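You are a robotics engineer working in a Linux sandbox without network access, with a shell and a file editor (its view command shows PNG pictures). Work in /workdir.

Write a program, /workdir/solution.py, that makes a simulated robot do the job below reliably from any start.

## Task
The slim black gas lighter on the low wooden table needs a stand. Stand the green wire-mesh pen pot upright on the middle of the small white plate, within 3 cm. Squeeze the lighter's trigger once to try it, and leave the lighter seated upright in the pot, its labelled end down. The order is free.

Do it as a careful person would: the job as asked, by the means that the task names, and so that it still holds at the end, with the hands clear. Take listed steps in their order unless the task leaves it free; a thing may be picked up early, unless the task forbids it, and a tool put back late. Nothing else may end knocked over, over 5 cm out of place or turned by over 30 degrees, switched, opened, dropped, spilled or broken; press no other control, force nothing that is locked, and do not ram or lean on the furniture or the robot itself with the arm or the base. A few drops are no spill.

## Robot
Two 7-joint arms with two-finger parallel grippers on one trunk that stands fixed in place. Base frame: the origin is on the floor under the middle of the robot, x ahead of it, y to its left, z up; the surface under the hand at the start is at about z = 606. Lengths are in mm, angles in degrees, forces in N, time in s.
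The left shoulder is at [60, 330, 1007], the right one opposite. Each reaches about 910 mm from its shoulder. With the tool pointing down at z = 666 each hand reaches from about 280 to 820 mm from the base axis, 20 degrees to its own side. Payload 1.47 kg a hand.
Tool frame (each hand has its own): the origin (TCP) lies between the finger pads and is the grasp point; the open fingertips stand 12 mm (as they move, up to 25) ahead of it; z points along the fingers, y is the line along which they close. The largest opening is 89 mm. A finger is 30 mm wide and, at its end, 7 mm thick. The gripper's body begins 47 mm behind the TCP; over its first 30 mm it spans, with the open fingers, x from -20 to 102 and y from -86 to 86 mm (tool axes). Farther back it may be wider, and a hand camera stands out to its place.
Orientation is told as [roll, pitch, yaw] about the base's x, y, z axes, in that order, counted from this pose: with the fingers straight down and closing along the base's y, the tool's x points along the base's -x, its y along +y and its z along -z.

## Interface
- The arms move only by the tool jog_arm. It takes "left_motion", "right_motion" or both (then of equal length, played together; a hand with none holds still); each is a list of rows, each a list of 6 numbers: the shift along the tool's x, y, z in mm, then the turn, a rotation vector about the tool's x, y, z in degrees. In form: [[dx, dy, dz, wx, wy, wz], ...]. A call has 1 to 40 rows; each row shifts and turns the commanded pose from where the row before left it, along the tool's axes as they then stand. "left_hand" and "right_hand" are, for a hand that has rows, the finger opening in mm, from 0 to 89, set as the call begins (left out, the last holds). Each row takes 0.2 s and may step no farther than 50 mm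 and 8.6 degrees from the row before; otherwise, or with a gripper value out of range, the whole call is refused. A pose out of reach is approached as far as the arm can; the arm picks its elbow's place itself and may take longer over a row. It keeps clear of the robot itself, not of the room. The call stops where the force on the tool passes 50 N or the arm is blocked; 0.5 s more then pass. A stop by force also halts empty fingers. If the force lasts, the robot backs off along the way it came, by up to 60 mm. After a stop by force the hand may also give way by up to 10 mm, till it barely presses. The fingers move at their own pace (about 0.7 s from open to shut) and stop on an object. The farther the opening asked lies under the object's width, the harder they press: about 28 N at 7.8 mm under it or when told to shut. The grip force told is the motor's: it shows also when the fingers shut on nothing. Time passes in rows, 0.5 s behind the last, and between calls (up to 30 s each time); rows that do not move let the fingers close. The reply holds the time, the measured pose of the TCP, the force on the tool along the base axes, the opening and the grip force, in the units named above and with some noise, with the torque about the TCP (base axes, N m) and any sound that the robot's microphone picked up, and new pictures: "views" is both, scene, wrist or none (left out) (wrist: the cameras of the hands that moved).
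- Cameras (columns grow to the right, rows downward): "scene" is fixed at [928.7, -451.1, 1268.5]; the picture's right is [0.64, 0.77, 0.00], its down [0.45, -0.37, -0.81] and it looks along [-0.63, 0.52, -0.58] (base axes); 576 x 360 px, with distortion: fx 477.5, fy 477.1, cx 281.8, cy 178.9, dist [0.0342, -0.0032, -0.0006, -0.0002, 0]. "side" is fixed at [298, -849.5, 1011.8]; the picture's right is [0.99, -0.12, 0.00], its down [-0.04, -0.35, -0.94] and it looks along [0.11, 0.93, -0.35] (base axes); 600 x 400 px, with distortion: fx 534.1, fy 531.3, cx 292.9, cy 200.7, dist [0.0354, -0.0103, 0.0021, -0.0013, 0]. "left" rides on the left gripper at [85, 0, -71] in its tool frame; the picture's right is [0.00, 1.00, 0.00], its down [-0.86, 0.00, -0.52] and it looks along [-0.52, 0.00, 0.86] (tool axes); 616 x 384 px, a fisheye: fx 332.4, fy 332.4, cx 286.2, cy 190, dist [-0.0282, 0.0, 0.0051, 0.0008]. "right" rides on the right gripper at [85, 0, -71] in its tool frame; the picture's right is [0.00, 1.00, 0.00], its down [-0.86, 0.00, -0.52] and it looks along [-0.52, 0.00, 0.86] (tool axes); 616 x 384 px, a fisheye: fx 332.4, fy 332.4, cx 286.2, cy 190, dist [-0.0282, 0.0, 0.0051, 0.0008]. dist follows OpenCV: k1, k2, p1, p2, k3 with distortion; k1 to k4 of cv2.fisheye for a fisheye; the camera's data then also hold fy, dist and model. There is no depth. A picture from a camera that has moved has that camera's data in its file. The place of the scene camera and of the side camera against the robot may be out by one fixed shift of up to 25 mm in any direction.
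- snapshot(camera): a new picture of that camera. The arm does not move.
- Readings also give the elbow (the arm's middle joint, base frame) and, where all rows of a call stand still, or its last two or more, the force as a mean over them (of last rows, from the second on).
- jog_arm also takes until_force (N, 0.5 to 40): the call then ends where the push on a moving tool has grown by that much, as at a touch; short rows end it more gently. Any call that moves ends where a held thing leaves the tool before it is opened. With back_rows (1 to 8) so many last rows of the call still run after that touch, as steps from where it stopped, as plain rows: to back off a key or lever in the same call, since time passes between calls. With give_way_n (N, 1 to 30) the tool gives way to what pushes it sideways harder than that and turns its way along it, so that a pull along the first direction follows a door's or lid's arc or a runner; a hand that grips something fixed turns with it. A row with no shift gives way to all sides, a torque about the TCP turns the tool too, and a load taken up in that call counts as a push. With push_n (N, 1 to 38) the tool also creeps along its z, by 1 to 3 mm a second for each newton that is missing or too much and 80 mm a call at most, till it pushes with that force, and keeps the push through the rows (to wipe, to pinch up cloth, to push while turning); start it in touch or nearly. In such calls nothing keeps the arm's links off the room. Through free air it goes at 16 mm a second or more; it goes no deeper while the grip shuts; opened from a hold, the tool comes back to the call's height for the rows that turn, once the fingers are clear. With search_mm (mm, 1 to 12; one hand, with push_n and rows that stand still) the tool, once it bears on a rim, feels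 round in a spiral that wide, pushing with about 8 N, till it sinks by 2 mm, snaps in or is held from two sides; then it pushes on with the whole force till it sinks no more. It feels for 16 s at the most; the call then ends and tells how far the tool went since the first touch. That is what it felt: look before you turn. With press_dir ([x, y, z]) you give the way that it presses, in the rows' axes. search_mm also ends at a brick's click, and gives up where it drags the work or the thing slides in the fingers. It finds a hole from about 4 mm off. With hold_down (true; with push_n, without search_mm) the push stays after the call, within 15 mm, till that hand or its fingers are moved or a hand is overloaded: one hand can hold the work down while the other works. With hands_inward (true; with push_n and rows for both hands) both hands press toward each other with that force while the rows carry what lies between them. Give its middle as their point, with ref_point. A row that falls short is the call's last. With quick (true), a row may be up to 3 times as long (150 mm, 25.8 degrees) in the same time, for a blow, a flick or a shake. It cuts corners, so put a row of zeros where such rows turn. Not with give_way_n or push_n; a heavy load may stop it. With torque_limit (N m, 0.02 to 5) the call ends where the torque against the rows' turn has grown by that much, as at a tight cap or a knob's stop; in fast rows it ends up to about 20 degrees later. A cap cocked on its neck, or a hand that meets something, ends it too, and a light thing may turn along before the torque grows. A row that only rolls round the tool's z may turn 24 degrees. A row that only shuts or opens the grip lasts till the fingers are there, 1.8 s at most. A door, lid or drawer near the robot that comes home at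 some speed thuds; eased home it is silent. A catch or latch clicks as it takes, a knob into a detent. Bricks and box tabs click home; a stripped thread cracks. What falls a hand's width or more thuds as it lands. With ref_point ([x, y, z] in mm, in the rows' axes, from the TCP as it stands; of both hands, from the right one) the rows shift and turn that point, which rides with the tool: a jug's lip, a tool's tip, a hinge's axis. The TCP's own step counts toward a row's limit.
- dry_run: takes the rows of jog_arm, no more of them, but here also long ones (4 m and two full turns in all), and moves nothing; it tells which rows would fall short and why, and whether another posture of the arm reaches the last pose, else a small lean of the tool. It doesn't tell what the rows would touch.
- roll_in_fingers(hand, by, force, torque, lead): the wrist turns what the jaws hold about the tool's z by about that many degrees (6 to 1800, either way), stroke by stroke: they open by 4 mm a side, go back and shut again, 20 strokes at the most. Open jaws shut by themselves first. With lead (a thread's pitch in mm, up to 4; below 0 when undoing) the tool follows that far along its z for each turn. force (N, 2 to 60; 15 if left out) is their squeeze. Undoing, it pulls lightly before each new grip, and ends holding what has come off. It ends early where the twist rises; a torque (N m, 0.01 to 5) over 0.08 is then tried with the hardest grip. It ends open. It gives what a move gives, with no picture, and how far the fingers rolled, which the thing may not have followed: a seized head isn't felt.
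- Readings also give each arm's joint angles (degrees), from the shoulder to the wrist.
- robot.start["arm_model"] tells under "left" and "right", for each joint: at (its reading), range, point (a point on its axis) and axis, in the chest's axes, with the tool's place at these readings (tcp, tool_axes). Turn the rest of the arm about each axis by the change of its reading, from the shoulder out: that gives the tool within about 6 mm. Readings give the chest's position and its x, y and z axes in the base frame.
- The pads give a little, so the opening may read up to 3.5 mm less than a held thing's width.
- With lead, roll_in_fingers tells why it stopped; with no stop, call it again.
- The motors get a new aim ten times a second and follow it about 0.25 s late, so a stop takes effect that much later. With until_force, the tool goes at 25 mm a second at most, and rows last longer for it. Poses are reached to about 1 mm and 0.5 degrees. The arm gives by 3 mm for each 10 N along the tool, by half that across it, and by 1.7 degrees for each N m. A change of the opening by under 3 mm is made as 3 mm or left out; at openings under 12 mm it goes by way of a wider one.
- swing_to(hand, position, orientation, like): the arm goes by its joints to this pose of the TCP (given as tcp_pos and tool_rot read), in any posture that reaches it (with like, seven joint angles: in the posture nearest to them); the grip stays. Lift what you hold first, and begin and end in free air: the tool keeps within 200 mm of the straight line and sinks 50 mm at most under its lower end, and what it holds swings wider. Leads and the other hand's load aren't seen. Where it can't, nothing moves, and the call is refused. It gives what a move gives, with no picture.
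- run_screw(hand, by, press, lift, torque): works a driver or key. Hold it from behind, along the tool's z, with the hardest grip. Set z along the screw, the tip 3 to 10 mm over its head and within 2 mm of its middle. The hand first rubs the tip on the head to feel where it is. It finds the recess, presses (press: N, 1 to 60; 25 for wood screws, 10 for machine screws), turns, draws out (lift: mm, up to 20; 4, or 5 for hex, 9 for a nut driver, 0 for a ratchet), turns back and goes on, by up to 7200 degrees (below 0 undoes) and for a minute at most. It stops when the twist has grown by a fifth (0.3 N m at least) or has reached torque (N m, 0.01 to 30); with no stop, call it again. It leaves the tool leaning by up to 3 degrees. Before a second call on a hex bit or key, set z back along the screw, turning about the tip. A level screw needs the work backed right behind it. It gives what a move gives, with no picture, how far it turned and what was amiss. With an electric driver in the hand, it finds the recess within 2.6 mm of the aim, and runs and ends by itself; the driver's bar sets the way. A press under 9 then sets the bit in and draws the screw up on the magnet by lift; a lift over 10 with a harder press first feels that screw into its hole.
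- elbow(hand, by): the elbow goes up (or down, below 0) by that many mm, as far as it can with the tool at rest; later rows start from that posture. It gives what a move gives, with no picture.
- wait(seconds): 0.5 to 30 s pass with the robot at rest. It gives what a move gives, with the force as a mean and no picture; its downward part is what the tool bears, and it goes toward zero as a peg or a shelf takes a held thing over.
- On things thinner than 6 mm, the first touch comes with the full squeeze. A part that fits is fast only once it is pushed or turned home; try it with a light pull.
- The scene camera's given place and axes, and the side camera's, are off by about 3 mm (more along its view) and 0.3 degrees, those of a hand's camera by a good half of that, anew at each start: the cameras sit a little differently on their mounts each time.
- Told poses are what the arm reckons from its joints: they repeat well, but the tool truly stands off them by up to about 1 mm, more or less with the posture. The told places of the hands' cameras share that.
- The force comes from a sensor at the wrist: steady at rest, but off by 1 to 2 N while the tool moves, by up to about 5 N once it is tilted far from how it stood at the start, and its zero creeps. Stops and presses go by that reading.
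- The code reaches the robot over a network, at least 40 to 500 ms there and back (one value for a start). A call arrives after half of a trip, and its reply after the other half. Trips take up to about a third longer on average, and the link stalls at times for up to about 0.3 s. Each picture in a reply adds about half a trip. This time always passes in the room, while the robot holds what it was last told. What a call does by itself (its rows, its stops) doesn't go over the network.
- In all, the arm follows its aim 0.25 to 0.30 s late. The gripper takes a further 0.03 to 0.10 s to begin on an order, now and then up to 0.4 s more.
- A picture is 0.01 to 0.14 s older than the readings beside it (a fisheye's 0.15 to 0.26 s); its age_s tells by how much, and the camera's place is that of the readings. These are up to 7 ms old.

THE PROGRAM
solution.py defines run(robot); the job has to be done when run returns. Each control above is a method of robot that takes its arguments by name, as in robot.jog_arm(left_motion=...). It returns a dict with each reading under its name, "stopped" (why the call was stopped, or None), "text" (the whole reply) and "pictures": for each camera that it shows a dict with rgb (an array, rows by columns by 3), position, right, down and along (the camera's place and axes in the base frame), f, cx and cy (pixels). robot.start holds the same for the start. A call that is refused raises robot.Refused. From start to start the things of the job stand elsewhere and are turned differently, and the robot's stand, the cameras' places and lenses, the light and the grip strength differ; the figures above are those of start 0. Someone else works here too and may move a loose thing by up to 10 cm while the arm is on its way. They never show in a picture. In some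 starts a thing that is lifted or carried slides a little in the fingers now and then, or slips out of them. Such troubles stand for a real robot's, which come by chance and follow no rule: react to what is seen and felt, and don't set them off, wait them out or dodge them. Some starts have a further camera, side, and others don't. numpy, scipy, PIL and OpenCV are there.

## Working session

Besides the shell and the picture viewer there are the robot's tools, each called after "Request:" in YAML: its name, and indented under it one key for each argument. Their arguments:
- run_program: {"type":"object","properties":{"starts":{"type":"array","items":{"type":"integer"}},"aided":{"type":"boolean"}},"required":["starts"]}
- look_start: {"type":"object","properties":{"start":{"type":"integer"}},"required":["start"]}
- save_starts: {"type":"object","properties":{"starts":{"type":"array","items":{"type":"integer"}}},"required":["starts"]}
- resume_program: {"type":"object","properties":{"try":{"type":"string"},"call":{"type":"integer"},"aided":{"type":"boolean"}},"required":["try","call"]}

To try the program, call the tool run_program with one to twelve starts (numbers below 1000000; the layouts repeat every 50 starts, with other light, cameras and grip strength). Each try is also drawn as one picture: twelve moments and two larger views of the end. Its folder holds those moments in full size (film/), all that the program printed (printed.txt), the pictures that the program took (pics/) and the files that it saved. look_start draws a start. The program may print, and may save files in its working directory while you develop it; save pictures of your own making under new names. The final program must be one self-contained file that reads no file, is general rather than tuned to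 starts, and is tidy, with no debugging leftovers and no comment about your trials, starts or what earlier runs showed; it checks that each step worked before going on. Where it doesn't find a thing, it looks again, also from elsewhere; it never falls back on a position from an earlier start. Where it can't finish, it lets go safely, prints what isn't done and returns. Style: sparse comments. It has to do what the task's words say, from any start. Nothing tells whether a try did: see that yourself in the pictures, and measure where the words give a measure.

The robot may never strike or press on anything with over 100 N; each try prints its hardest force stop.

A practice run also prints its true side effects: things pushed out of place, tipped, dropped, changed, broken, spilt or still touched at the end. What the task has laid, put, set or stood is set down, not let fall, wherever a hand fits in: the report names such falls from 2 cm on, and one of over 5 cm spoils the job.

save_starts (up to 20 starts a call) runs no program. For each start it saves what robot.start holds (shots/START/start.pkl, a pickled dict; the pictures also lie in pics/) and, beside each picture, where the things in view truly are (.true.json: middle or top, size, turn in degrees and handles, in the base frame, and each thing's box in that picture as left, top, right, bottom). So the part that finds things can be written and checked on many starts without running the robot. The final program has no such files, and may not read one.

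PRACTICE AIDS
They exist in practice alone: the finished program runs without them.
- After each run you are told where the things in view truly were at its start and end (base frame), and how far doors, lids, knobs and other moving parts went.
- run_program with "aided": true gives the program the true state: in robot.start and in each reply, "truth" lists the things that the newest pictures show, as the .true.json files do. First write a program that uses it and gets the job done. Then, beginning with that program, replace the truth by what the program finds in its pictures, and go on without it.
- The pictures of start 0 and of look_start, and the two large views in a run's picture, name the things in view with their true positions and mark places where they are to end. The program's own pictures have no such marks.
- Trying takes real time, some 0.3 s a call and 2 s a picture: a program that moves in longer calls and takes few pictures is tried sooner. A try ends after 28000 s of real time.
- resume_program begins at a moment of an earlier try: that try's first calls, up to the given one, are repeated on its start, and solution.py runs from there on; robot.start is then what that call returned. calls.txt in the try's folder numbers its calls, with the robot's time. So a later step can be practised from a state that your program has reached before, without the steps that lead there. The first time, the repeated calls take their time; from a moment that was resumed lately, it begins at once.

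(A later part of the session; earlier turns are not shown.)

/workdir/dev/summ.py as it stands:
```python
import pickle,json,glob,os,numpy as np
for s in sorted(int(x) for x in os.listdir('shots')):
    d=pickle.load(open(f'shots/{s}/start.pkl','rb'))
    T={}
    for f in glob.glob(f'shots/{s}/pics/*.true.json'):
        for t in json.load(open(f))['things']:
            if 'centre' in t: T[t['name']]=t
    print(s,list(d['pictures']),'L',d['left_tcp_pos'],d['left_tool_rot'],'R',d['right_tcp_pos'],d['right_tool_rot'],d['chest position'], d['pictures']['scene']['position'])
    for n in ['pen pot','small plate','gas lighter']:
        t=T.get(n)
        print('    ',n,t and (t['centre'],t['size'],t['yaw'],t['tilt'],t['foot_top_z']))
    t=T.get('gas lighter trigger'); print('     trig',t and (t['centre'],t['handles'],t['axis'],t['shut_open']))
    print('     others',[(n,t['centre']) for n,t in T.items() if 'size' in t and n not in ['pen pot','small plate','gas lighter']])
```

View /workdir/v/a.png

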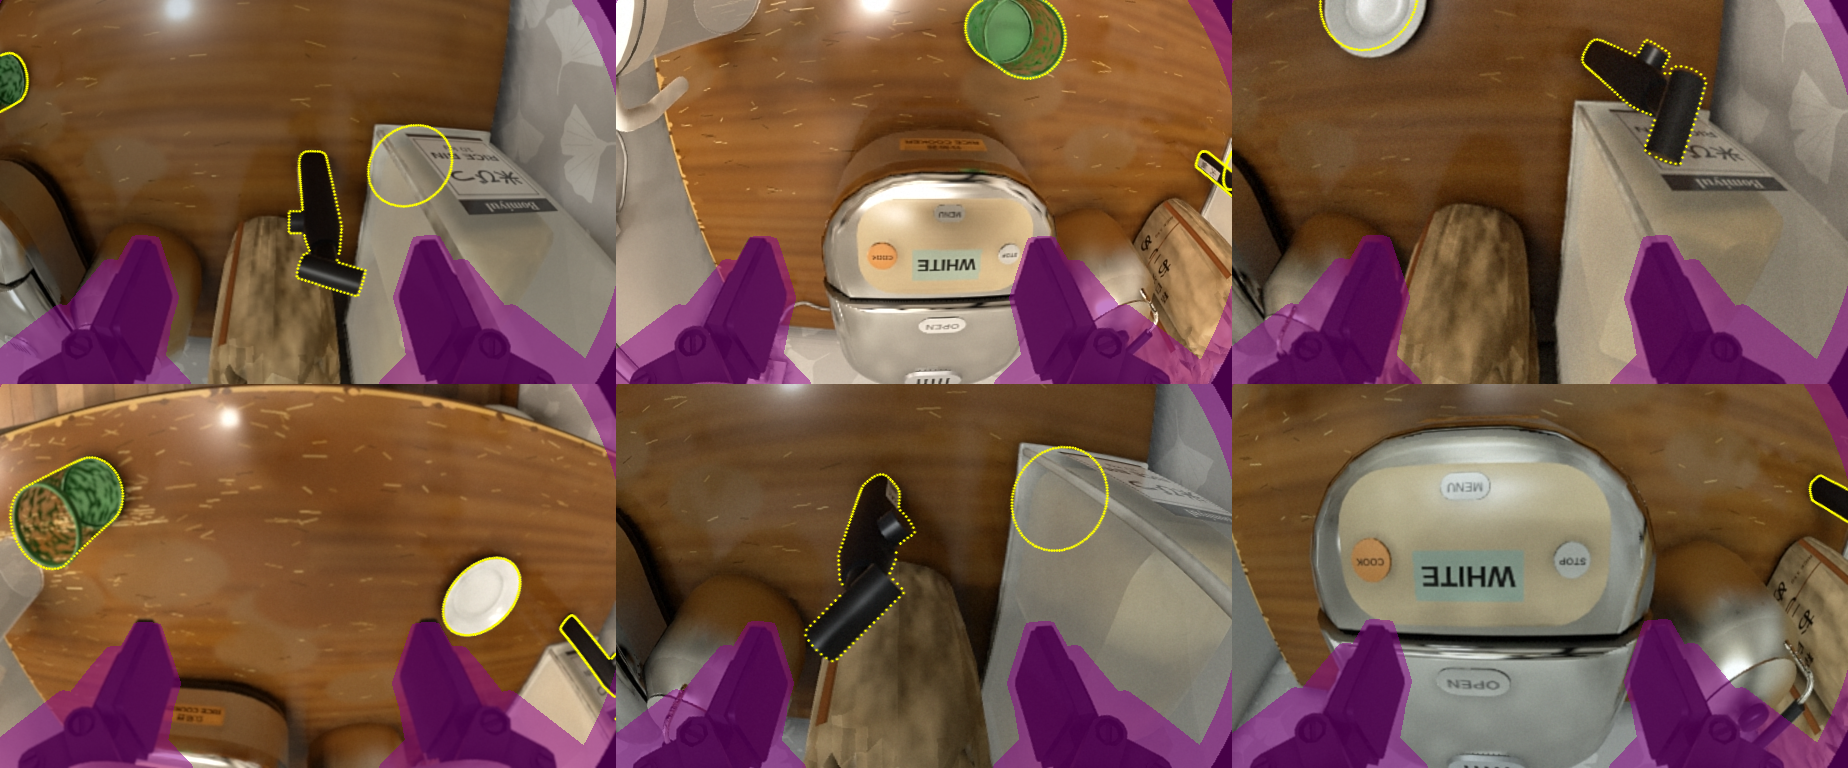

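```bash
cd /workdir; ls -la . src dev runs; cat src/a_geom.py
```

```text
.:
total 44
drwxr-xr-x  9 agent agent 4096 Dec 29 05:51 .
drwxr-xr-x 22 root  root  4096 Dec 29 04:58 ..
drwxr-xr-x  2 agent agent 4096 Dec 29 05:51 dev
drwxr-xr-x  2 agent agent 4096 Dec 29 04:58 pics
drwxr-xr-x  7 agent agent 4096 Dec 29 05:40 runs
drwxr-xr-x 32 agent agent 4096 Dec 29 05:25 shots
-rw-r--r--  1 agent agent 4875 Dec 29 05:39 solution.py
drwxr-xr-x  2 agent agent 4096 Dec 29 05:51 src
drwxr-xr-x  3 agent agent 4096 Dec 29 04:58 start0
drwxr-xr-x  2 agent agent 4096 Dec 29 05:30 v

dev:
total 60
drwxr-xr-x 2 agent agent 4096 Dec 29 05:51 .
drwxr-xr-x 9 agent agent 4096 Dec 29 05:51 ..
-rw-r--r-- 1 agent agent 1953 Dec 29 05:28 base.py
-rw-r--r-- 1 agent agent  949 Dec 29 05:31 cam.py
-rw-r--r-- 1 agent agent  704 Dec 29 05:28 e1.py
-rw-r--r-- 1 agent agent 2722 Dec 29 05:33 e2.py
-rw-r--r-- 1 agent agent  373 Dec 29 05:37 e3.py
-rw-r--r-- 1 agent agent 2762 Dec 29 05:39 e4.py
-rw-r--r-- 1 agent agent  160 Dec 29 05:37 hdr.py
-rw-r--r-- 1 agent agent 1044 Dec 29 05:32 kin.py
-rw-r--r-- 1 agent agent  421 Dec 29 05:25 mont.py
-rw-r--r-- 1 agent agent 1471 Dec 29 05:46 ov.py
-rw-r--r-- 1 agent agent  882 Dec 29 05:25 summ.py
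-rw-r--r-- 1 agent agent  547 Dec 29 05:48 t1.py
-rw-r--r-- 1 agent agent 1923 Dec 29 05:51 tv.py

runs:
total 28
drwxr-xr-x 7 agent agent 4096 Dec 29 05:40 .
drwxr-xr-x 9 agent agent 4096 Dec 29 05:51 ..
drwxr-xr-x 4 agent agent 4096 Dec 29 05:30 003_start29
drwxr-xr-x 4 agent agent 4096 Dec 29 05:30 003_start4
drwxr-xr-x 4 agent agent 4096 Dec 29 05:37 004_start2
drwxr-xr-x 4 agent agent 4096 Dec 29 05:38 005_start2
drwxr-xr-x 4 agent agent 4096 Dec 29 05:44 006_start2

src:
total 28
drwxr-xr-x 2 agent agent 4096 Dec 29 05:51 .
drwxr-xr-x 9 agent agent 4096 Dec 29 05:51 ..
-rw-r--r-- 1 agent agent 8182 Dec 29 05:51 a_geom.py
-rw-r--r-- 1 agent agent 9899 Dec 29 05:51 b_vision.py
"""Stand the pen pot on the plate, seat the lighter in it, and squeeze its trigger once."""
from itertools import product
from types import SimpleNamespace

import cv2
import numpy as np
from scipy import ndimage
from scipy.spatial.transform import Rotation

TABLE = 606.0
HANDS = ("left", "right")
OTHER = {"left": "right", "right": "left"}
UP = np.array([0.0, 0.0, 1.0])


class Retry(Exception):
    """A step went wrong; look again and go on from what is seen."""


class GiveUp(Exception):
    """The job cannot be finished."""


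# ---------------------------------------------------------------- poses

def shift(x=0.0, y=0.0, z=0.0):
    pose = np.eye(4)
    pose[:3, 3] = x, y, z
    return pose


def turn(axis, degrees):
    pose = np.eye(4)
    pose[:3, :3] = Rotation.from_rotvec(np.radians(degrees) * np.asarray(axis, float)).as_matrix()
    return pose


DOWN = turn([0, 1, 0], 180)


def tool(point, heading, tilt):
    """Fingers down, then leant by tilt toward the heading; they close level."""
    return shift(*point) @ turn(UP, heading) @ turn([0, 1, 0], -tilt) @ DOWN


def apply(pose, points):
    return points @ np.swapaxes(pose[..., :3, :3], -1, -2) + pose[..., None, :3, 3]


def unit(v):
    return v / (np.linalg.norm(v, axis=-1, keepdims=True) + 1e-9)


def difference(a, b):
    """Shift and rotation vector, in base axes, that lead from pose a to pose b."""
    spin = b[..., :3, :3] @ np.swapaxes(a[..., :3, :3], -1, -2)
    return b[..., :3, 3] - a[..., :3, 3], Rotation.from_matrix(spin).as_rotvec()


def gap(a, b):
    move, spin = difference(a, b)
    return np.linalg.norm(move, axis=-1), np.degrees(np.linalg.norm(spin, axis=-1))


def between(a, b, share):
    move, spin = difference(a, b)
    pose = a.copy()
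    pose[..., :3, 3] += move * share
    pose[..., :3, :3] = Rotation.from_rotvec(spin * share).as_matrix() @ a[..., :3, :3]
    return pose


def lean(pose):
    return np.degrees(np.arccos(np.clip(pose[2, 2], -1, 1)))


def upright(pose):
    """The pose, turned about its origin the shortest way till its z points up."""
    result = turn(unit(np.cross(pose[:3, 2], UP)), lean(pose)) @ pose
    result[:3, 3] = pose[:3, 3]
    return result


def yaw(pose):
    level = upright(pose)
    return np.degrees(np.arctan2(level[1, 0], level[0, 0]))


def apart(a, b):
    return np.hypot(*(a[:2, 3] - b[:2, 3]))


# ---------------------------------------------------------------- the things

def ring(rx, ry, z, power=2.0):
    angle = np.linspace(0, 2 * np.pi, 32, endpoint=False)
    x, y = (np.sign(v) * np.abs(v) ** (2 / power) for v in (np.cos(angle), np.sin(angle)))
    return np.stack([rx * x, ry * y, np.full_like(x, z)], 1)


def cylinder(radius, low, high):
    return np.vstack([ring(radius, radius, low), ring(radius, radius, high)])


# Each thing's origin is the middle of its foot. The lighter's trigger faces its -y.
TRIGGER_Z, TRIGGER_Y, NOZZLE_Z = 125.0, -7.0, 195.0
POT_SEAT, POT_FLOOR = 7.0, 4.0
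LIGHTER = SimpleNamespace(
    name="lighter", height=215.0, radius=17.0,
    parts=[np.vstack([ring(17.5, 17.5, 0, 3.2), ring(15.5, 17, 140, 3.2), ring(11.5, 12.5, 165, 3.2)]),
           cylinder(8.5, 160, 192),
           apply(shift(0, 2, NOZZLE_Z) @ turn([1, 0, 0], -65), cylinder(10.8, -25, 25)),
           apply(shift(z=TRIGGER_Z) @ turn([1, 0, 0], 90), cylinder(10.5, 10, 31))],
    balls=np.array([[0, 0, z, 19] for z in range(19, 165, 28)]
                   + [[0, -21, 125, 12], [0, -12, 188, 14], [0, 16, 201, 14]], float))
POT = SimpleNamespace(
    name="pot", height=98.0, radius=40.0, parts=[cylinder(40, 0, 98)],
    balls=np.array([[*p, 18] for z in (18, 50, 82) for p in ring(24, 24, z)[::4]]))
PLATE = SimpleNamespace(
    name="plate", height=20.0, radius=58.5, parts=[cylinder(58.5, 19, 20)],
    balls=np.array([[*p, 22] for p in ring(40, 40, -2)[::4]]))
THINGS = (POT, PLATE, LIGHTER)


# ---------------------------------------------------------------- the arms

def fingertip(opening):
    """How far the fingertips stand ahead of the TCP."""
    return 25.6 - 55 + np.sqrt(55 ** 2 - (opening / 2 - 8.1) ** 2)


def hand_balls(opening):
    """Balls [x, y, z, radius] that cover the gripper; the first six are its fingers."""
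    y, tip = opening / 2, fingertip(opening)
    pairs = [[0, y + 3, tip - 10, 13], [0, y + 9, tip - 38, 17], [0, y + 26, tip - 68, 17],
             [0, 28, -70, 27], [0, 18, -115, 36]]
    single = [[0, 0, -160, 45], [0, 0, -205, 42], [0, 0, -250, 43],
              [-42, 0, -105, 26], [92, 0, -82, 24], [60, 0, -112, 14]]
    return np.array([[x, s * y, z, r] for x, y, z, r in pairs for s in (1, -1)] + single, float)


class Arm:
    """Kinematics of one arm, for many postures at once."""

    def __init__(self, name, start):
        model, chest = start["arm_model"][name], np.array(start["chest position"])
        self.side = 1 if name == "left" else -1
        self.zero, self.limits = np.radians(model["at"]), np.radians(model["range"])
        self.limits[3] = np.radians([32, 165])
        self.points, self.axes = np.array(model["point"]) + chest, unit(np.array(model["axis"]))
        self.tcp = shift(*(np.array(model["tcp"]) + chest))
        self.tcp[:3, :3] = Rotation.from_matrix(np.array(model["tool_axes"]).T).as_matrix()

    def forward(self, q):
        pose = np.tile(np.eye(4), (len(q), 1, 1))
        points, axes = [], []
        for point, axis, angle in zip(self.points, self.axes, (q - self.zero).T):
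            points.append(pose[:, :3, :3] @ point + pose[:, :3, 3])
            axes.append(pose[:, :3, :3] @ axis)
            joint = np.tile(np.eye(4), (len(q), 1, 1))
            joint[:, :3, :3] = Rotation.from_rotvec(angle[:, None] * axis).as_matrix()
            joint[:, :3, 3] = point - joint[:, :3, :3] @ point
            pose = pose @ joint
        return pose @ self.tcp, np.stack(points, 1), np.stack(axes, 1)

    def solve(self, q, goal, rounds):
        """Least joint motion toward the goal, as the robot's own control does it."""
        for _ in range(rounds):
            pose, points, axes = self.forward(q)
            move, spin = difference(pose, goal)
            rates = np.concatenate([np.cross(axes, pose[:, None, :3, 3] - points) / 400, axes], 2)
            square = np.swapaxes(rates, 1, 2) @ rates + 1e-3 * np.eye(6)
            step = (rates @ np.linalg.solve(square, np.hstack([move / 400, spin])[..., None]))[..., 0]
            q = q + step / np.maximum(1, np.abs(step).max(1, keepdims=True) / 0.5)
        return q

    def postures(self, goals):
        """Several postures for each goal, and the goal's index for each."""
        seeds = np.radians([[-swivel * 0.8, 20, swivel, 115, roll, 55, 0]
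                            for swivel, roll in ((-35, 20), (0, 0), (30, -15), (60, -35), (0, -80), (0, 80))])
        index = np.repeat(np.arange(len(goals)), len(seeds))
        goals, q = goals[index], np.tile(seeds, (len(goals), 1))
        reach = goals[:, :3, 3] - 230 * goals[:, :3, 2] - self.points[0]
        q[:, 0] -= self.side * np.arctan2(reach[:, 1], reach[:, 0])
        q[:, 6] += np.sum(difference(self.forward(q)[0], goals)[1] * self.forward(q)[2][:, 6], 1)
        q = self.solve(q, goals, 14)
        return (q + np.pi) % (2 * np.pi) - np.pi, index

    def balls(self, q, opening):
        """TCP poses, and centres and radii of balls that cover the hand and the arm."""
        pose, points, axes = self.forward(q)
        shoulder, upper, elbow, wrist = (points[:, i] for i in (1, 2, 3, 4))
        out, bend = axes[:, 3] * self.side, axes[:, 5] * self.side
        back = axes[:, 4] * self.side
        links = [(wrist, 45), (wrist + 65 * bend, 48), (wrist + 65 * back + 50 * bend, 46),
                 (wrist + 125 * back + 15 * bend, 45), (wrist + 190 * back, 48),
                 (wrist + 250 * back + 30 * out, 52), (wrist + 320 * back + 80 * out, 55),
                 (elbow + 80 * out, 55), (elbow - 10 * out, 55), (0.3 * shoulder + 0.7 * upper, 58)]
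        hand = hand_balls(opening)
        centres = np.concatenate([apply(pose, hand[:, :3]), np.stack([c for c, _ in links], 1)], 1)
        return pose, centres, np.r_[hand[:, 3], [r for _, r in links]]
```

```bash
cd /workdir; cat src/b_vision.py; cat dev/tv.py; cat dev/hdr.py; cat dev/base.py; cat dev/mont.py
```

```text
# ---------------------------------------------------------------- seeing

def finger_shapes(opening):
    """Convex point sets, in tool axes, round what the hand camera sees of its own fingers."""
    y, tip = opening / 2, fingertip(opening)
    boxes = [[(15, y, y + 8, tip), (15, y, y + 9, tip - 20)],
             [(16, y, y + 13, tip - 14), (16, y - 2, y + 21, tip - 48)],
             [(17, y - 3, y + 21, tip - 36), (17, 0, y + 45, -62)]]
    return [np.array([[sx * x, side * v, z] for x, low, high, z in box for sx in (1, -1) for v in (low, high)])
            for box in boxes for side in (1, -1)]


class View:
    """A hand camera's picture. Its maps are +1 on a colour, -1 off it and 0 where hidden."""

    def __init__(self, picture, shapes, balls):
        self.eye = np.array(picture["position"], float)
        self.axes = np.array([picture["right"], picture["down"], picture["along"]], float)
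        self.focal = np.array([picture["f"], picture["fy"]])
        self.centre = np.array([picture["cx"], picture["cy"]])
        self.dist = np.array(picture["dist"])
        rgb = cv2.GaussianBlur(np.asarray(picture["rgb"], np.float32), (0, 0), 0.7)
        self.size = rgb.shape[:2]
        rows, columns = np.indices(self.size)
        self.open = np.hypot(columns - self.centre[0], rows - self.centre[1]) < 1.03 * self.focal[0]
        self.open &= ~self.cover(shapes, balls, 4)
        self.maps = self.colours(rgb)

    def colours(self, rgb):
        red, green, blue = cv2.split(rgb)
        soft = cv2.GaussianBlur(rgb, (0, 0), 1.0) + 4
        warmth = np.log(soft[..., 0] / soft[..., 1])
        wood = self.open & (warmth > np.percentile(warmth[self.open], 80) - 0.15)
        level, tint = np.median(red[wood]), np.median(warmth[wood])
        grey = np.clip((tint - 0.2 - warmth) / 0.15, 0, 1)

        leaf = (green - np.maximum(red, blue)) / (green + 25)
        mesh = cv2.morphologyEx((leaf > 0.14).astype(np.uint8), cv2.MORPH_CLOSE, disc(7))
        mesh = cv2.morphologyEx(ndimage.binary_fill_holes(mesh).astype(np.uint8), cv2.MORPH_OPEN, disc(1))
        pot = np.maximum(np.clip((leaf - 0.14) / 0.14, -1, 1), 2.0 * cv2.erode(mesh, disc(1)) - 1)
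        lighter = np.clip((0.47 + 0.3 * grey - red / level) / 0.15, -1, 1)
        plate = np.clip((blue / level - 0.7) / 0.3, -1, 1)
        plate[cv2.dilate(mesh, disc(2)) > 0] = 0
        lighter[(cv2.dilate((leaf > 0.1).astype(np.uint8), disc(1)) > 0)] = 0
        bare = np.where((warmth > tint - 0.19) & (red > 0.3 * level), 1.0, -1.0)
        maps = {"pot": pot, "plate": plate, "lighter": lighter, "table": bare}
        return {name: (values * self.open).astype(np.float32) for name, values in maps.items()}

    def project(self, points):
        x, y, z = np.moveaxis((points - self.eye) @ self.axes.T, -1, 0)
        radius = np.hypot(x, y) + 1e-9
        angle = np.minimum(np.arctan2(radius, z), 1.5)
        bent = angle * np.polyval([*self.dist[::-1], 1], angle ** 2) / radius
        return np.stack([x * bent, y * bent], -1) * self.focal + self.centre

    def sample(self, image, points):
        pixels = np.moveaxis(self.project(points)[..., ::-1], -1, 0)
        return ndimage.map_coordinates(image, pixels, order=1, output=np.float32)

    def cover(self, shapes, balls, margin):
        """Mask of the pixels that convex point sets and balls cover."""
        shapes = [np.linspace(s[:, None], s[None, ::max(1, len(s) // 8)], 5).reshape(-1, 3) for s in shapes]
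        for *centre, radius in balls:
            if (centre - self.eye) @ self.axes[2] > radius:
                shapes.append(centre + ring(radius, radius, 0) @ facing(centre - self.eye))
        mask = np.zeros(self.size, np.uint8)
        for shape in shapes:
            cv2.fillConvexPoly(mask, cv2.convexHull(np.round(self.project(shape)).astype(np.int32)), 1)
        return cv2.dilate(mask, disc(margin)) > 0


def disc(radius):
    return cv2.getStructuringElement(cv2.MORPH_ELLIPSE, (2 * radius + 1,) * 2)


def facing(direction):
    """Three axes, as rows, the last of which is the direction."""
    along = unit(direction)
    right = unit(np.cross(along, [0.31, 0.87, 0.38]))
    return np.array([right, np.cross(along, right), along])


def outline(thing, pose, eye, spacing):
    """Points on the thing's silhouette as seen from eye, and their outward directions."""
    parts = [apply(pose, part) for part in thing.parts]
    axes = facing(apply(pose, UP[None] * thing.height * 0.6)[0] - eye)

    def flat(points):
        local = (points - eye) @ axes.T
        return local[:, :2] / np.maximum(local[:, 2:], 1)

    rims = [part[cv2.convexHull(flat(part).astype(np.float32) * 1e3, returnPoints=False)[:, 0]]
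            for part in parts]
    points, normals = [], []
    for rim in rims:
        edges = np.roll(rim, -1, 0) - rim
        across = np.cross(edges, unit(rim - eye))
        ends = np.cumsum(np.linalg.norm(across, axis=1)) + 1e-6
        places = np.arange(spacing / 2, ends[-1], spacing)
        edge = np.searchsorted(ends, places)
        share = 1 - (ends[edge] - places) / np.diff(ends, prepend=0)[edge]
        found = rim[edge] + edges[edge] * share[:, None]
        shown = np.ones(len(found), bool)
        for other in rims:
            if other is not rim:
                walls = unit(np.cross(np.roll(other, -1, 0) - other, other - eye))
                shown &= ((found - eye) @ walls.T).max(1) > 1.0
        points.append(found[shown])
        normals.append(unit(across[edge])[shown])
    return np.vstack(points), np.vstack(normals)


def edges_near(thing, pose, view, reach):
    """For each outline point: how far out the picture's edge lies, and how plain it is."""
    points, normals = outline(thing, pose, view.eye, 3.0)
    pixel = np.linalg.norm(points - view.eye, axis=1) / view.focal[0]
    steps = np.linspace(-1, 1, 33)
    span = np.maximum(reach, 4 * pixel)
    values = view.sample(view.maps[thing.name],
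                         points[:, None] + (span[:, None] * steps)[..., None] * normals[:, None])
    inner = ndimage.uniform_filter1d(values, 7, axis=1, mode="nearest")
    plain = np.minimum(inner[:, 1:-7], -inner[:, 8:])
    before, after = values[:, 4:-4], values[:, 5:-3]
    plain = np.where((before > 0) & (after <= 0), plain, 0)
    best = np.argmax(plain * (1 - 0.6 * np.abs(steps[4:-4])), 1)
    rows = np.arange(len(points))
    part = before[rows, best] / np.maximum(before[rows, best] - after[rows, best], 1e-6)
    offset = (steps[4 + best] + np.clip(part, 0, 1) / 16) * span
    visible = (np.abs(values[:, 10:-10]) > 0).all(1)
    return points, normals, pixel, offset, np.clip(2 * plain[rows, best], 0, 1), visible


def fit(thing, pose, views, freedom, reach=14.0):
    """Pull the thing's outline onto the pictures' edges.

    freedom holds, as rows, the motions allowed: shift and turn about the thing's middle, in base axes.
    """
    for span in np.geomspace(reach, 4.0, 9):
        middle = apply(pose, UP[None] * thing.height / 2)[0]
        rows, misses, weights = [], [], []
        for view in views:
            points, normals, pixel, offset, plain, _ = edges_near(thing, pose, view, span)
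            rows.append(np.hstack([normals, np.cross(points - middle, normals) / 100]) @ freedom.T)
            misses.append(offset)
            weights.append(plain / (0.5 + pixel) ** 2)
        rows, misses, weights = np.vstack(rows), np.concatenate(misses), np.concatenate(weights)
        step = np.zeros(len(freedom))
        for scale in (span, span / 2.5):
            weighted = rows.T * weights / (1 + ((misses - rows @ step) / scale) ** 2) ** 2
            step = np.linalg.solve(weighted @ rows + 0.03 * np.eye(len(freedom)), weighted @ misses)
        move, spin = np.split(step @ freedom, 2)
        pose = shift(*(middle + move)) @ turn(spin / 100, np.degrees(1)) @ shift(*-middle) @ pose

    hits = seen = 0
    for view in views:
        _, _, pixel, offset, plain, visible = edges_near(thing, pose, view, 5.0)
        hits += np.sum(visible * plain * np.exp(-(offset / (1.5 + pixel)) ** 4))
        seen += np.sum(visible)
    return SimpleNamespace(pose=pose, hits=hits, quality=hits / (seen + 12))


SLIDE, STAND, FREE = np.eye(6)[:2], np.eye(6)[[0, 1, 5]], np.eye(6)


def search(thing, attitudes, views, count):
    """Likely poses of the thing on the table, among the attitudes shifted about."""
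    tile = np.array([[x, y, 0] for x, y in product(np.arange(-45.5, 49, 7), repeat=2)])
    scores, poses = [], []
    for attitude, x, y in product(attitudes, range(230, 830, 98), range(-540, 540, 98)):
        pose = shift(x, y) @ attitude
        middles = apply(pose, UP[None] * thing.height * 0.48) + tile
        looks = np.array([view.sample(view.maps[thing.name], middles) for view in views])
        offsets = tile[looks.max(0) > 0.3]
        if not len(offsets):
            continue
        score = 0
        for view in views:
            points, normals = outline(thing, pose, view.eye, 14.0)
            inside, outside = (view.sample(view.maps[thing.name], offsets[:, None] + points + side * normals)
                               for side in (-7, 7))
            score = score + np.maximum(np.minimum(inside, -outside), 0).mean(1)
        scores.append(score.max())
        poses.append(shift(*offsets[score.argmax()]) @ pose)
    return [poses[i] for i in np.argsort(scores)[::-1][:count]]


def best_of(fits):
    return max(fits, key=lambda f: f.hits * f.quality, default=SimpleNamespace(pose=None, hits=0, quality=0))


def find_standing(thing, views, level=TABLE):
    freedom = STAND if thing is LIGHTER else SLIDE
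    found = best_of(fit(thing, pose, views, SLIDE) for pose in search(thing, [shift(z=level)], views, 4))
    if thing is LIGHTER and found.hits:
        found = best_of(fit(thing, found.pose @ turn(UP, angle), views, freedom) for angle in range(0, 360, 45))
    return found
import sys,pickle,json,glob,time; sys.path.insert(0,'dev')
from mont import *
exec(open('src/a_geom.py').read()+open('src/b_vision.py').read())
def tcp(rep,h):
    T=shift(*rep[h+'_tcp_pos']); T[:3,:3]=Rotation.from_euler('xyz',rep[h+'_tool_rot'],degrees=True).as_matrix(); return T@DOWN
def mkview(rep,h,arms):
    o=OTHER[h]; _,c,r=arms[o].balls(np.radians([rep[o+'_joint angles']]),rep[o+'_width'])
    return View(rep['pictures'][h],[apply(tcp(rep,h),s) for s in finger_shapes(rep[h+'_width'])],np.c_[c[0],r+6])
def draw(v,rgb,items,sc=1):
    im=np.ascontiguousarray(rgb[:,:,::-1]).copy(); im[~v.open]=im[~v.open]//2+[70,0,70]
    im=cv2.resize(im,None,fx=sc,fy=sc,interpolation=cv2.INTER_CUBIC)
    for th,T in items:
        if T is None: continue
        p,n=outline(th,T,v.eye,3.)
        for u in (v.project(p)+.5)*sc-.5: cv2.circle(im,(int(u[0]*8),int(u[1]*8)),6,(0,255,255),-1,cv2.LINE_AA,3)
    return im
NAMES={'pot':'pen pot','plate':'small plate','lighter':'gas lighter'}
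if __name__=='__main__':
  ims=[]
  for s in range(30):
    d=pickle.load(open(f'shots/{s}/start.pkl','rb')); arms={h:Arm(h,d) for h in HANDS}
    T={t['name']:t for f in glob.glob(f'shots/{s}/pics/*.true.json') for t in json.load(open(f))['things'] if 'centre' in t}
    t0=time.time(); vs=[mkview(d,h,arms) for h in HANDS]; out=[]; items=[]
    for th in THINGS:
        f=find_standing(th,vs); t=T[NAMES[th.name]]; items.append((th,f.pose))
        if f.pose is None: out.append('none'); continue
        c=apply(f.pose,np.array([[0,2 if th is LIGHTER else 0,0.]]))[0]
        out.append('%s %6.1f %6.1f q%.2f h%3.0f'%(th.name[:3],*(c-t['centre'])[:2],f.quality,f.hits)+(' yaw %5.1f'%((yaw(f.pose)-t['yaw']+180)%360-180) if th is LIGHTER else ''))
    print(s,' | '.join(out),'%.1fs'%(time.time()-t0))
    if s in (3,10,28): ims+=[draw(v,d['pictures'][h]['rgb'],items) for v,h in zip(vs,HANDS)]
  cv2.imwrite('v/a.png',mont(ims,3))
import sys
def run(robot):
    sys_out = sys.stdout; sys.stdout = open('log.txt', 'w')
    try: go(robot)
    finally: sys.stdout.close(); sys.stdout = sys_out
import numpy as np, cv2, pickle
from scipy.spatial.transform import Rotation as Rot
R0 = np.diag([-1., 1., -1.])
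def rot_of(rpy): return Rot.from_euler('xyz', rpy, degrees=True).as_matrix() @ R0
def frame(heading, tilt): return rot_of([0, -tilt, heading])
def rows_between(p0, r0, p1, r1, step=40., turn=7.):
    w = Rot.from_matrix(r0.T @ r1).as_rotvec()
    n = int(max(1, np.ceil(np.linalg.norm(p1-p0)/step), np.ceil(np.degrees(np.linalg.norm(w))/turn)))
    out = []
    for i in range(n):
        r = r0 @ Rot.from_rotvec(w*i/n).as_matrix()
        out.append([*map(float, r.T @ (p1-p0)/n), *map(float, np.degrees(w)/n)])
    return out
class Bot:
    def __init__(s, robot):
        s.r = robot; s.last = robot.start
    def pose(s, h): return np.array(s.last[h+'_tcp_pos']), rot_of(s.last[h+'_tool_rot'])
    def move(s, h, p, R, width=None, step=40., views=None, **kw):
        rows = rows_between(*s.pose(h), np.array(p, float), R, step)
        while rows:
            a = {h+'_motion': rows[:40]}; rows = rows[40:]
            if width is not None: a[h+'_hand'] = width
            if views and not rows: a['views'] = views
            s.last = s.r.jog_arm(**a, **kw)
        q, Q = s.pose(h)
        print(h, 'to', np.round(p), 'err', np.round(q-p, 1), round(np.degrees(Rot.from_matrix(Q.T@R).magnitude()), 1), s.last['stopped'], 'J', s.last[h+'_joint angles'], 'E', s.last[h+'_elbow'], 'F', s.last[h+'_ft_force'], 'w', s.last[h+'_width'], s.last[h+'_gripper_force'])
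        return s.last
    def grip(s, h, w, n=3, **kw):
        s.last = s.r.jog_arm(**{h+'_motion': [[0]*6]*n, h+'_hand': w}, **kw)
        print('grip', w, s.last[h+'_width'], s.last[h+'_gripper_force'], s.last[h+'_ft_force'], s.last['stopped'], [l for l in s.last['text'].split('\n') if not l.startswith(('left', 'right', 'chest', 'time'))])
        return s.last
def thing(rep, name):
    for t in rep['truth']:
        if t['name'] == name and 'centre' in t: return t
import cv2,numpy as np,sys
def mont(ims,cols,scale=1.0):
    h=max(i.shape[0] for i in ims); w=max(i.shape[1] for i in ims)
    rows=(len(ims)+cols-1)//cols
    M=np.zeros((rows*h,cols*w,3),np.uint8)
    for k,i in enumerate(ims):
        M[(k//cols)*h:(k//cols)*h+i.shape[0],(k%cols)*w:(k%cols)*w+i.shape[1]]=i
    return cv2.resize(M,None,fx=scale,fy=scale,interpolation=cv2.INTER_AREA if scale<1 else cv2.INTER_CUBIC)
```

View /workdir/start0/pics/000_scene.png

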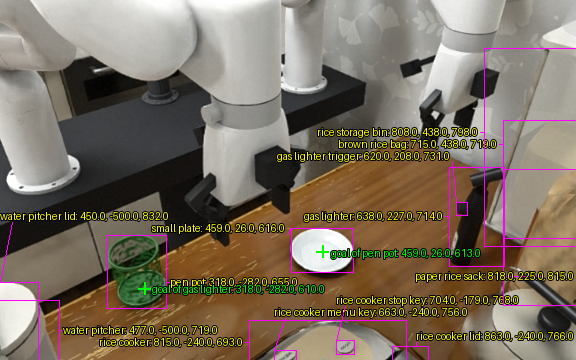

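```bash
cd /workdir; python dev/summ.py | head -40; cat shots/0/pics/000_scene.true.json | head -c 3000; ls runs/004_start2/pics | head -50
```

```text
0 ['scene', 'right', 'left', 'side'] L [552.9, 216.0, 860.0] [0.0, 0.0, 0.0] R [538.5, -192.2, 872.9] [-0.1, 0.0, -0.2] [0.1, 0.0, 1007.0] [ 928.7 -451.1 1268.5]
     pen pot ([318.0, -282.0, 655.0], [80.0, 80.0, 98.0], -13.0, 0, [606.0, 704.0])
     small plate ([459.0, 26.0, 616.0], [120.0, 114.0, 20.0], 55.0, 0, [606.0, 626.0])
     gas lighter ([638.0, 227.0, 714.0], [36.0, 54.0, 215.0], -44.0, 0, [606.0, 821.0])
     trig ([620.0, 208.0, 731.0], [[615.0, 204.0, 731.0]], [0.7, 0.71, 0.0], [0.0, 2.0])
     others [('paper rice sack', [818.0, 225.0, 815.0]), ('brown rice bag', [715.0, 438.0, 719.0]), ('rice cooker', [815.0, -240.0, 693.0]), ('rice storage bin', [808.0, 438.0, 798.0]), ('water pitcher', [477.0, -500.0, 719.0])]
1 ['scene', 'right', 'left', 'side'] L [495.4, 115.0, 930.2] [0.0, 0.0, 0.0] R [543.6, -365.2, 915.3] [0.0, 0.0, -0.1] [0.1, 0.2, 1007.1] [-469.1 -805.8 1814.1]
     pen pot ([526.0, -364.0, 655.0], [80.0, 80.0, 98.0], -100.0, 0, [606.0, 704.0])
     small plate ([475.0, -53.0, 616.0], [120.0, 114.0, 20.0], 91.0, 0, [606.0, 626.0])
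     gas lighter ([614.0, 154.0, 714.0], [36.0, 54.0, 215.0], -142.0, 0, [606.0, 821.0])
     trig ([598.0, 175.0, 731.0], [[594.0, 180.0, 731.0]], [0.62, -0.79, 0.0], [0.0, 2.0])
     others [('water pitcher', [477.0, -500.0, 719.0]), ('rice cooker', [815.0, -240.0, 693.0]), ('paper rice sack', [818.0, 225.0, 815.0]), ('kettle lid', [850.0, 15.0, 797.0])]
2 ['scene', 'right', 'left', 'side'] L [549.4, 192.2, 934.5] [-0.1, -0.1, 0.0] R [507.3, -190.6, 902.1] [0.0, 0.0, 0.0] [-0.1, 0.0, 1006.9] [ 635.7 -404.1 1408.2]
     pen pot ([494.0, -235.0, 655.0], [80.0, 80.0, 98.0], 68.0, 0, [606.0, 704.0])
     small plate ([520.0, 14.0, 616.0], [120.0, 114.0, 20.0], -67.0, 0, [606.0, 626.0])
     gas lighter ([581.0, 242.0, 714.0], [36.0, 54.0, 215.0], -57.0, 0, [606.0, 821.0])
     trig ([559.0, 228.0, 731.0], [[554.0, 225.0, 731.0]], [0.84, 0.54, 0.0], [0.0, 2.0])
     others [('paper rice sack', [818.0, 225.0, 815.0]), ('large measuring beaker', [672.0, 440.0, 1108.0]), ('rice cooker', [815.0, -240.0, 693.0]), ('rice bin lid', [808.0, 438.0, 999.0]), ('water pitcher', [477.0, -500.0, 719.0]), ('brown rice bag', [715.0, 438.0, 719.0])]
3 ['scene', 'right', 'left', 'side'] L [558.2, 241.8, 914.8] [0.0, 0.1, 0.1] R [576.2, -282.9, 927.0] [0.0, -0.1, -0.1] [0.0, 0.0, 1006.8] [ 784.6 -518.6 1324. ]
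     pen pot ([509.0, -170.0, 655.0], [80.0, 80.0, 98.0], 12.0, 0, [606.0, 704.0])
     small plate ([346.0, -210.0, 616.0], [120.0, 114.0, 20.0], 139.0, 0, [606.0, 626.0])
     gas lighter ([664.0, 277.0, 714.0], [36.0, 54.0, 215.0], -1.0, 0, [606.0, 821.0])
     trig ([663.0, 252.0, 731.0], [[663.0, 245.0, 731.0]], [0.02, 1.0, 0.0], [0.0, 2.0])
     others [('large measuring beaker', [672.0, 440.0, 1108.0]), ('paper rice sack', [818.0, 225.0, 815.0]), ('brown rice bag', [715.0, 438.0, 719.0]), ('water pitcher', [477.0, -500.0, 719.0]), ('rice cooker', [815.0, -240.0, 693.0]), ('rice bin lid', [808.0, 438.0, 999.0])]
4 ['scene', 'right', 'left', 'side'] L [593.9, 168.2, 910.3] [0.0, 0.0, 0.0] R [320.9, -633.5, 937.1] [0.0, 0.0, 0.0] [0.1, -0.1, 1007.0] [ 536.9 -827.7 1425.1]
     pen pot ([557.0, -241.0, 655.0], [80.0, 80.0, 98.0], -66.0, 0, [606.0, 704.0])
     small plate ([419.0, -92.0, 616.0], [120.0, 114.0, 20.0], 86.0, 0, [606.0, 626.0])
     gas lighter ([511.0, 146.0, 714.0], [36.0, 54.0, 215.0], 48.0, 0, [606.0, 821.0])
     trig ([530.0, 128.0, 731.0], [[535.0, 124.0, 731.0]], [-0.74, 0.67, 0.0], [0.0, 2.0])
     others [('paper rice sack', [818.0, 225.0, 815.0]), ('water pitcher', [477.0, -500.0, 719.0]), ('kettle lid', [850.0, 15.0, 797.0]), ('large measuring beaker', [672.0, 440.0, 1108.0]), ('brown rice bag', [715.0, 438.0, 719.0]), ('rice bin lid', [808.0, 438.0, 999.0]), ('rice storage bin', [808.0, 438.0, 798.0]), ('steel kettle', [869.0, 10.0, 723.0])]
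5 ['scene', 'right', 'left', 'side'] L [515.6, 165.1, 945.4] [0.0, 0.0, 0.0] R [580.1, -255.6, 937.6] [0.0, 0.0, 0.0] [0.1, -0.1, 1007.1] [ 988.9  -17.5 1429.2]
     pen pot ([402.0, -334.0, 655.0], [80.0, 80.0, 98.0], 156.0, 0, [606.0, 704.0])
     small plate ([476.0, -145.0, 616.0], [120.0, 114.0, 20.0], -176.0, 0, [606.0, 626.0])
     gas lighter ([611.0, 329.0, 714.0], [36.0, 54.0, 215.0], -33.0, 0, [606.0, 821.0])
     trig ([597.0, 307.0, 731.0], [[593.0, 302.0, 731.0]], [0.55, 0.83, 0.0], [0.0, 2.0])
     others [('water pitcher', [527.0, -500.0, 719.0]), ('rice cooker', [865.0, -240.0, 693.0]), ('large measuring beaker', [722.0, 440.0, 1108.0]), ('paper rice sack', [868.0, 225.0, 815.0]), ('brown rice bag', [765.0, 438.0, 719.0])]
6 ['scene', 'right', 'left', 'side'] L [493.3, 77.0, 870.3] [0.0, 0.0, 0.0] R [374.5, -271.3, 847.0] [0.0, 0.1, -0.1] [0.0, -0.1, 1007.0] [  -8.4 -653.7 1178.4]
     pen pot ([450.0, -354.0, 655.0], [80.0, 80.0, 98.0], 97.0, 0, [606.0, 704.0])
     small plate ([427.0, -113.0, 616.0], [120.0, 114.0, 20.0], 151.0, 0, [606.0, 626.0])
     gas lighter ([593.0, 184.0, 714.0], [36.0, 54.0, 215.0], 10.0, 0, [606.0, 821.0])
{"time_s": 0.0, "things": [{"name": "pen pot", "centre": [318.0, -282.0, 655.0], "size": [80.0, 80.0, 98.0], "yaw": -13.0, "tilt": 0, "foot_top_z": [606.0, 704.0], "box": [107, 235, 166, 308]}, {"name": "small plate", "centre": [459.0, 26.0, 616.0], "size": [120.0, 114.0, 20.0], "yaw": 55.0, "tilt": 0, "foot_top_z": [606.0, 626.0], "box": [291, 228, 353, 272]}, {"name": "gas lighter", "centre": [638.0, 227.0, 714.0], "size": [36.0, 54.0, 215.0], "yaw": -44.0, "tilt": 0, "foot_top_z": [606.0, 821.0], "box": [449, 167, 504, 266]}, {"name": "gas lighter trigger", "centre": [620.0, 208.0, 731.0], "handles": [[615.0, 204.0, 731.0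]], "moves": "slides", "axis": [0.7, 0.71, 0.0], "now": -0.0, "shut_open": [0.0, 2.0], "box": [456, 202, 467, 215]}, {"name": "pen pot", "top": [318.0, -282.0, 610.0], "size": [55.0, 55.0], "yaw": -13.0}, {"name": "rice cooker menu key", "centre": [663.0, -240.0, 756.0], "handles": [[662.0, -240.0, 757.0]], "moves": "slides", "axis": [0.28, 0.0, -0.96], "now": -0.0, "shut_open": [0.0, 2.0], "box": [274, 350, 296, 361]}, {"name": "rice cooker stop key", "centre": [704.0, -179.0, 768.0], "handles": [[703.0, -179.0, 769.0]], "moves": "slides", "axis": [0.28, 0.0, -0.96], "now": -0.0, "shut_open": [0.0, 2.0], "box": [336, 340, 354, 354]}, {"name": "rice cooker cook key", "centre": [704.0, -301.0, 768.0], "handles": [[703.0, -301.0, 769.0]], "moves": "slides", "axis": [0.28, 0.0, -0.96], "now": -0.0, "shut_open": [0.0, 2.0]}, {"name": "rice cooker lid release button", "centre": [784.0, -240.0, 790.0], "handles": [[784.0, -240.0, 792.0]], "moves": "slides", "axis": [-0.02, 0.0, -1.0], "now": -0.0, "shut_open": [0.0, 2.0]}, {"name": "paper rice sack", "centre": [818.0, 225.0, 815.0], "size": [156.0, 135.0, 419.0], "yaw": -12.0, "tilt": 0, "foot_top_z": [606.0, 1025.0], "box": [503, 169, 577, 305]}, {"name": "brown rice bag", "centre": [715.0, 438.0, 719.0], "size": [180.0, 150.0, 220.0], "yaw": 0.0, "tilt": 0, "foot_top_z": [609.0, 829.0], "box": [503, 120, 577, 238]}, {"name": "rice cooker", "centre": [815.0, -240.0, 693.0], "size": [255.0, 370.0, 174.0], "yaw": -90.0, "tilt": 0, "foot_top_z": [606.0, 780.0], "box": [249, 320, 406, 361]}, {"name": "water pitcher lid", "centre": [450.0, -500.0, 832.0], "handles": [[410.0, -500.0, 858.0]], "moves": "turns", "axis": [0.0, 1.0, 0.0], "pivot": [510.0, -500.0, 828.0], "now": -0.0, "shut_open": [0.0, 100.0], "box": [-14, 282, 38, 363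]}, {"name": "rice cooker lid", "centre": [863.0, -240.0, 766.0], "handles": [[824.0, -240.0, 789.0]], "moves": "turns", "axis": [0.0, 1.0, 0.0], "pivot": [994.0, -240.0, 751.0], "now": 1.1, "shut_open": [0.0, 85.0], "box": [392, 346, 428, 361]}, {"name": "rice storage bin", "centre": [808.0, 438.0, 798.0], "size": [400.0, 175.0, 385.0], "yaw": 0.0, "tilt": 0, "foot_top_z": [606.0, 991.0], "box": [484, 48, 577, 246]}, {"name": "water pitcher", "centre": [477.0, -500.0, 719.0], "size": [162.0, 108.0, 226.0], "yaw": 0.0, "tilt": 0, "foot_top_z": [606.0, 832.0], "000_left.json
000_left.png
000_right.json
000_right.png
000_scene.json
000_scene.png
000_side.json
000_side.png
001_right.json
001_right.png
002_right.json
002_right.png
003_right.json
003_right.png
003_scene.json
003_scene.png
004_right.json
004_right.png
004_scene.json
004_scene.png
005_right.json
005_right.png
005_scene.json
005_scene.png
006_right.json
006_right.png
006_scene.json
006_scene.png
007_right.json
007_right.png
008_right.json
008_right.png
011_left.json
011_left.png
012_left.json
012_left.png
013_right.json
013_right.png
014_left.json
014_left.png
014_scene.json
014_scene.png
015_left.json
015_left.png
015_scene.json
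015_scene.png
016_left.json
016_left.png
016_scene.json
016_scene.pngTraceback (most recent call last):
  File "/workdir/dev/summ.py", line 13, in <module>
    print('     others',[(n,t['centre']) for n,t in T.items() if 'size' in t and n not in ['pen pot','small plate','gas lighter']])
    ~~~~~^^^^^^^^^^^^^^^^^^^^^^^^^^^^^^^^^^^^^^^^^^^^^^^^^^^^^^^^^^^^^^^^^^^^^^^^^^^^^^^^^^^^^^^^^^^^^^^^^^^^^^^^^^^^^^^^^^^^^^^^^^
BrokenPipeError: [Errno 32] Broken pipe
```

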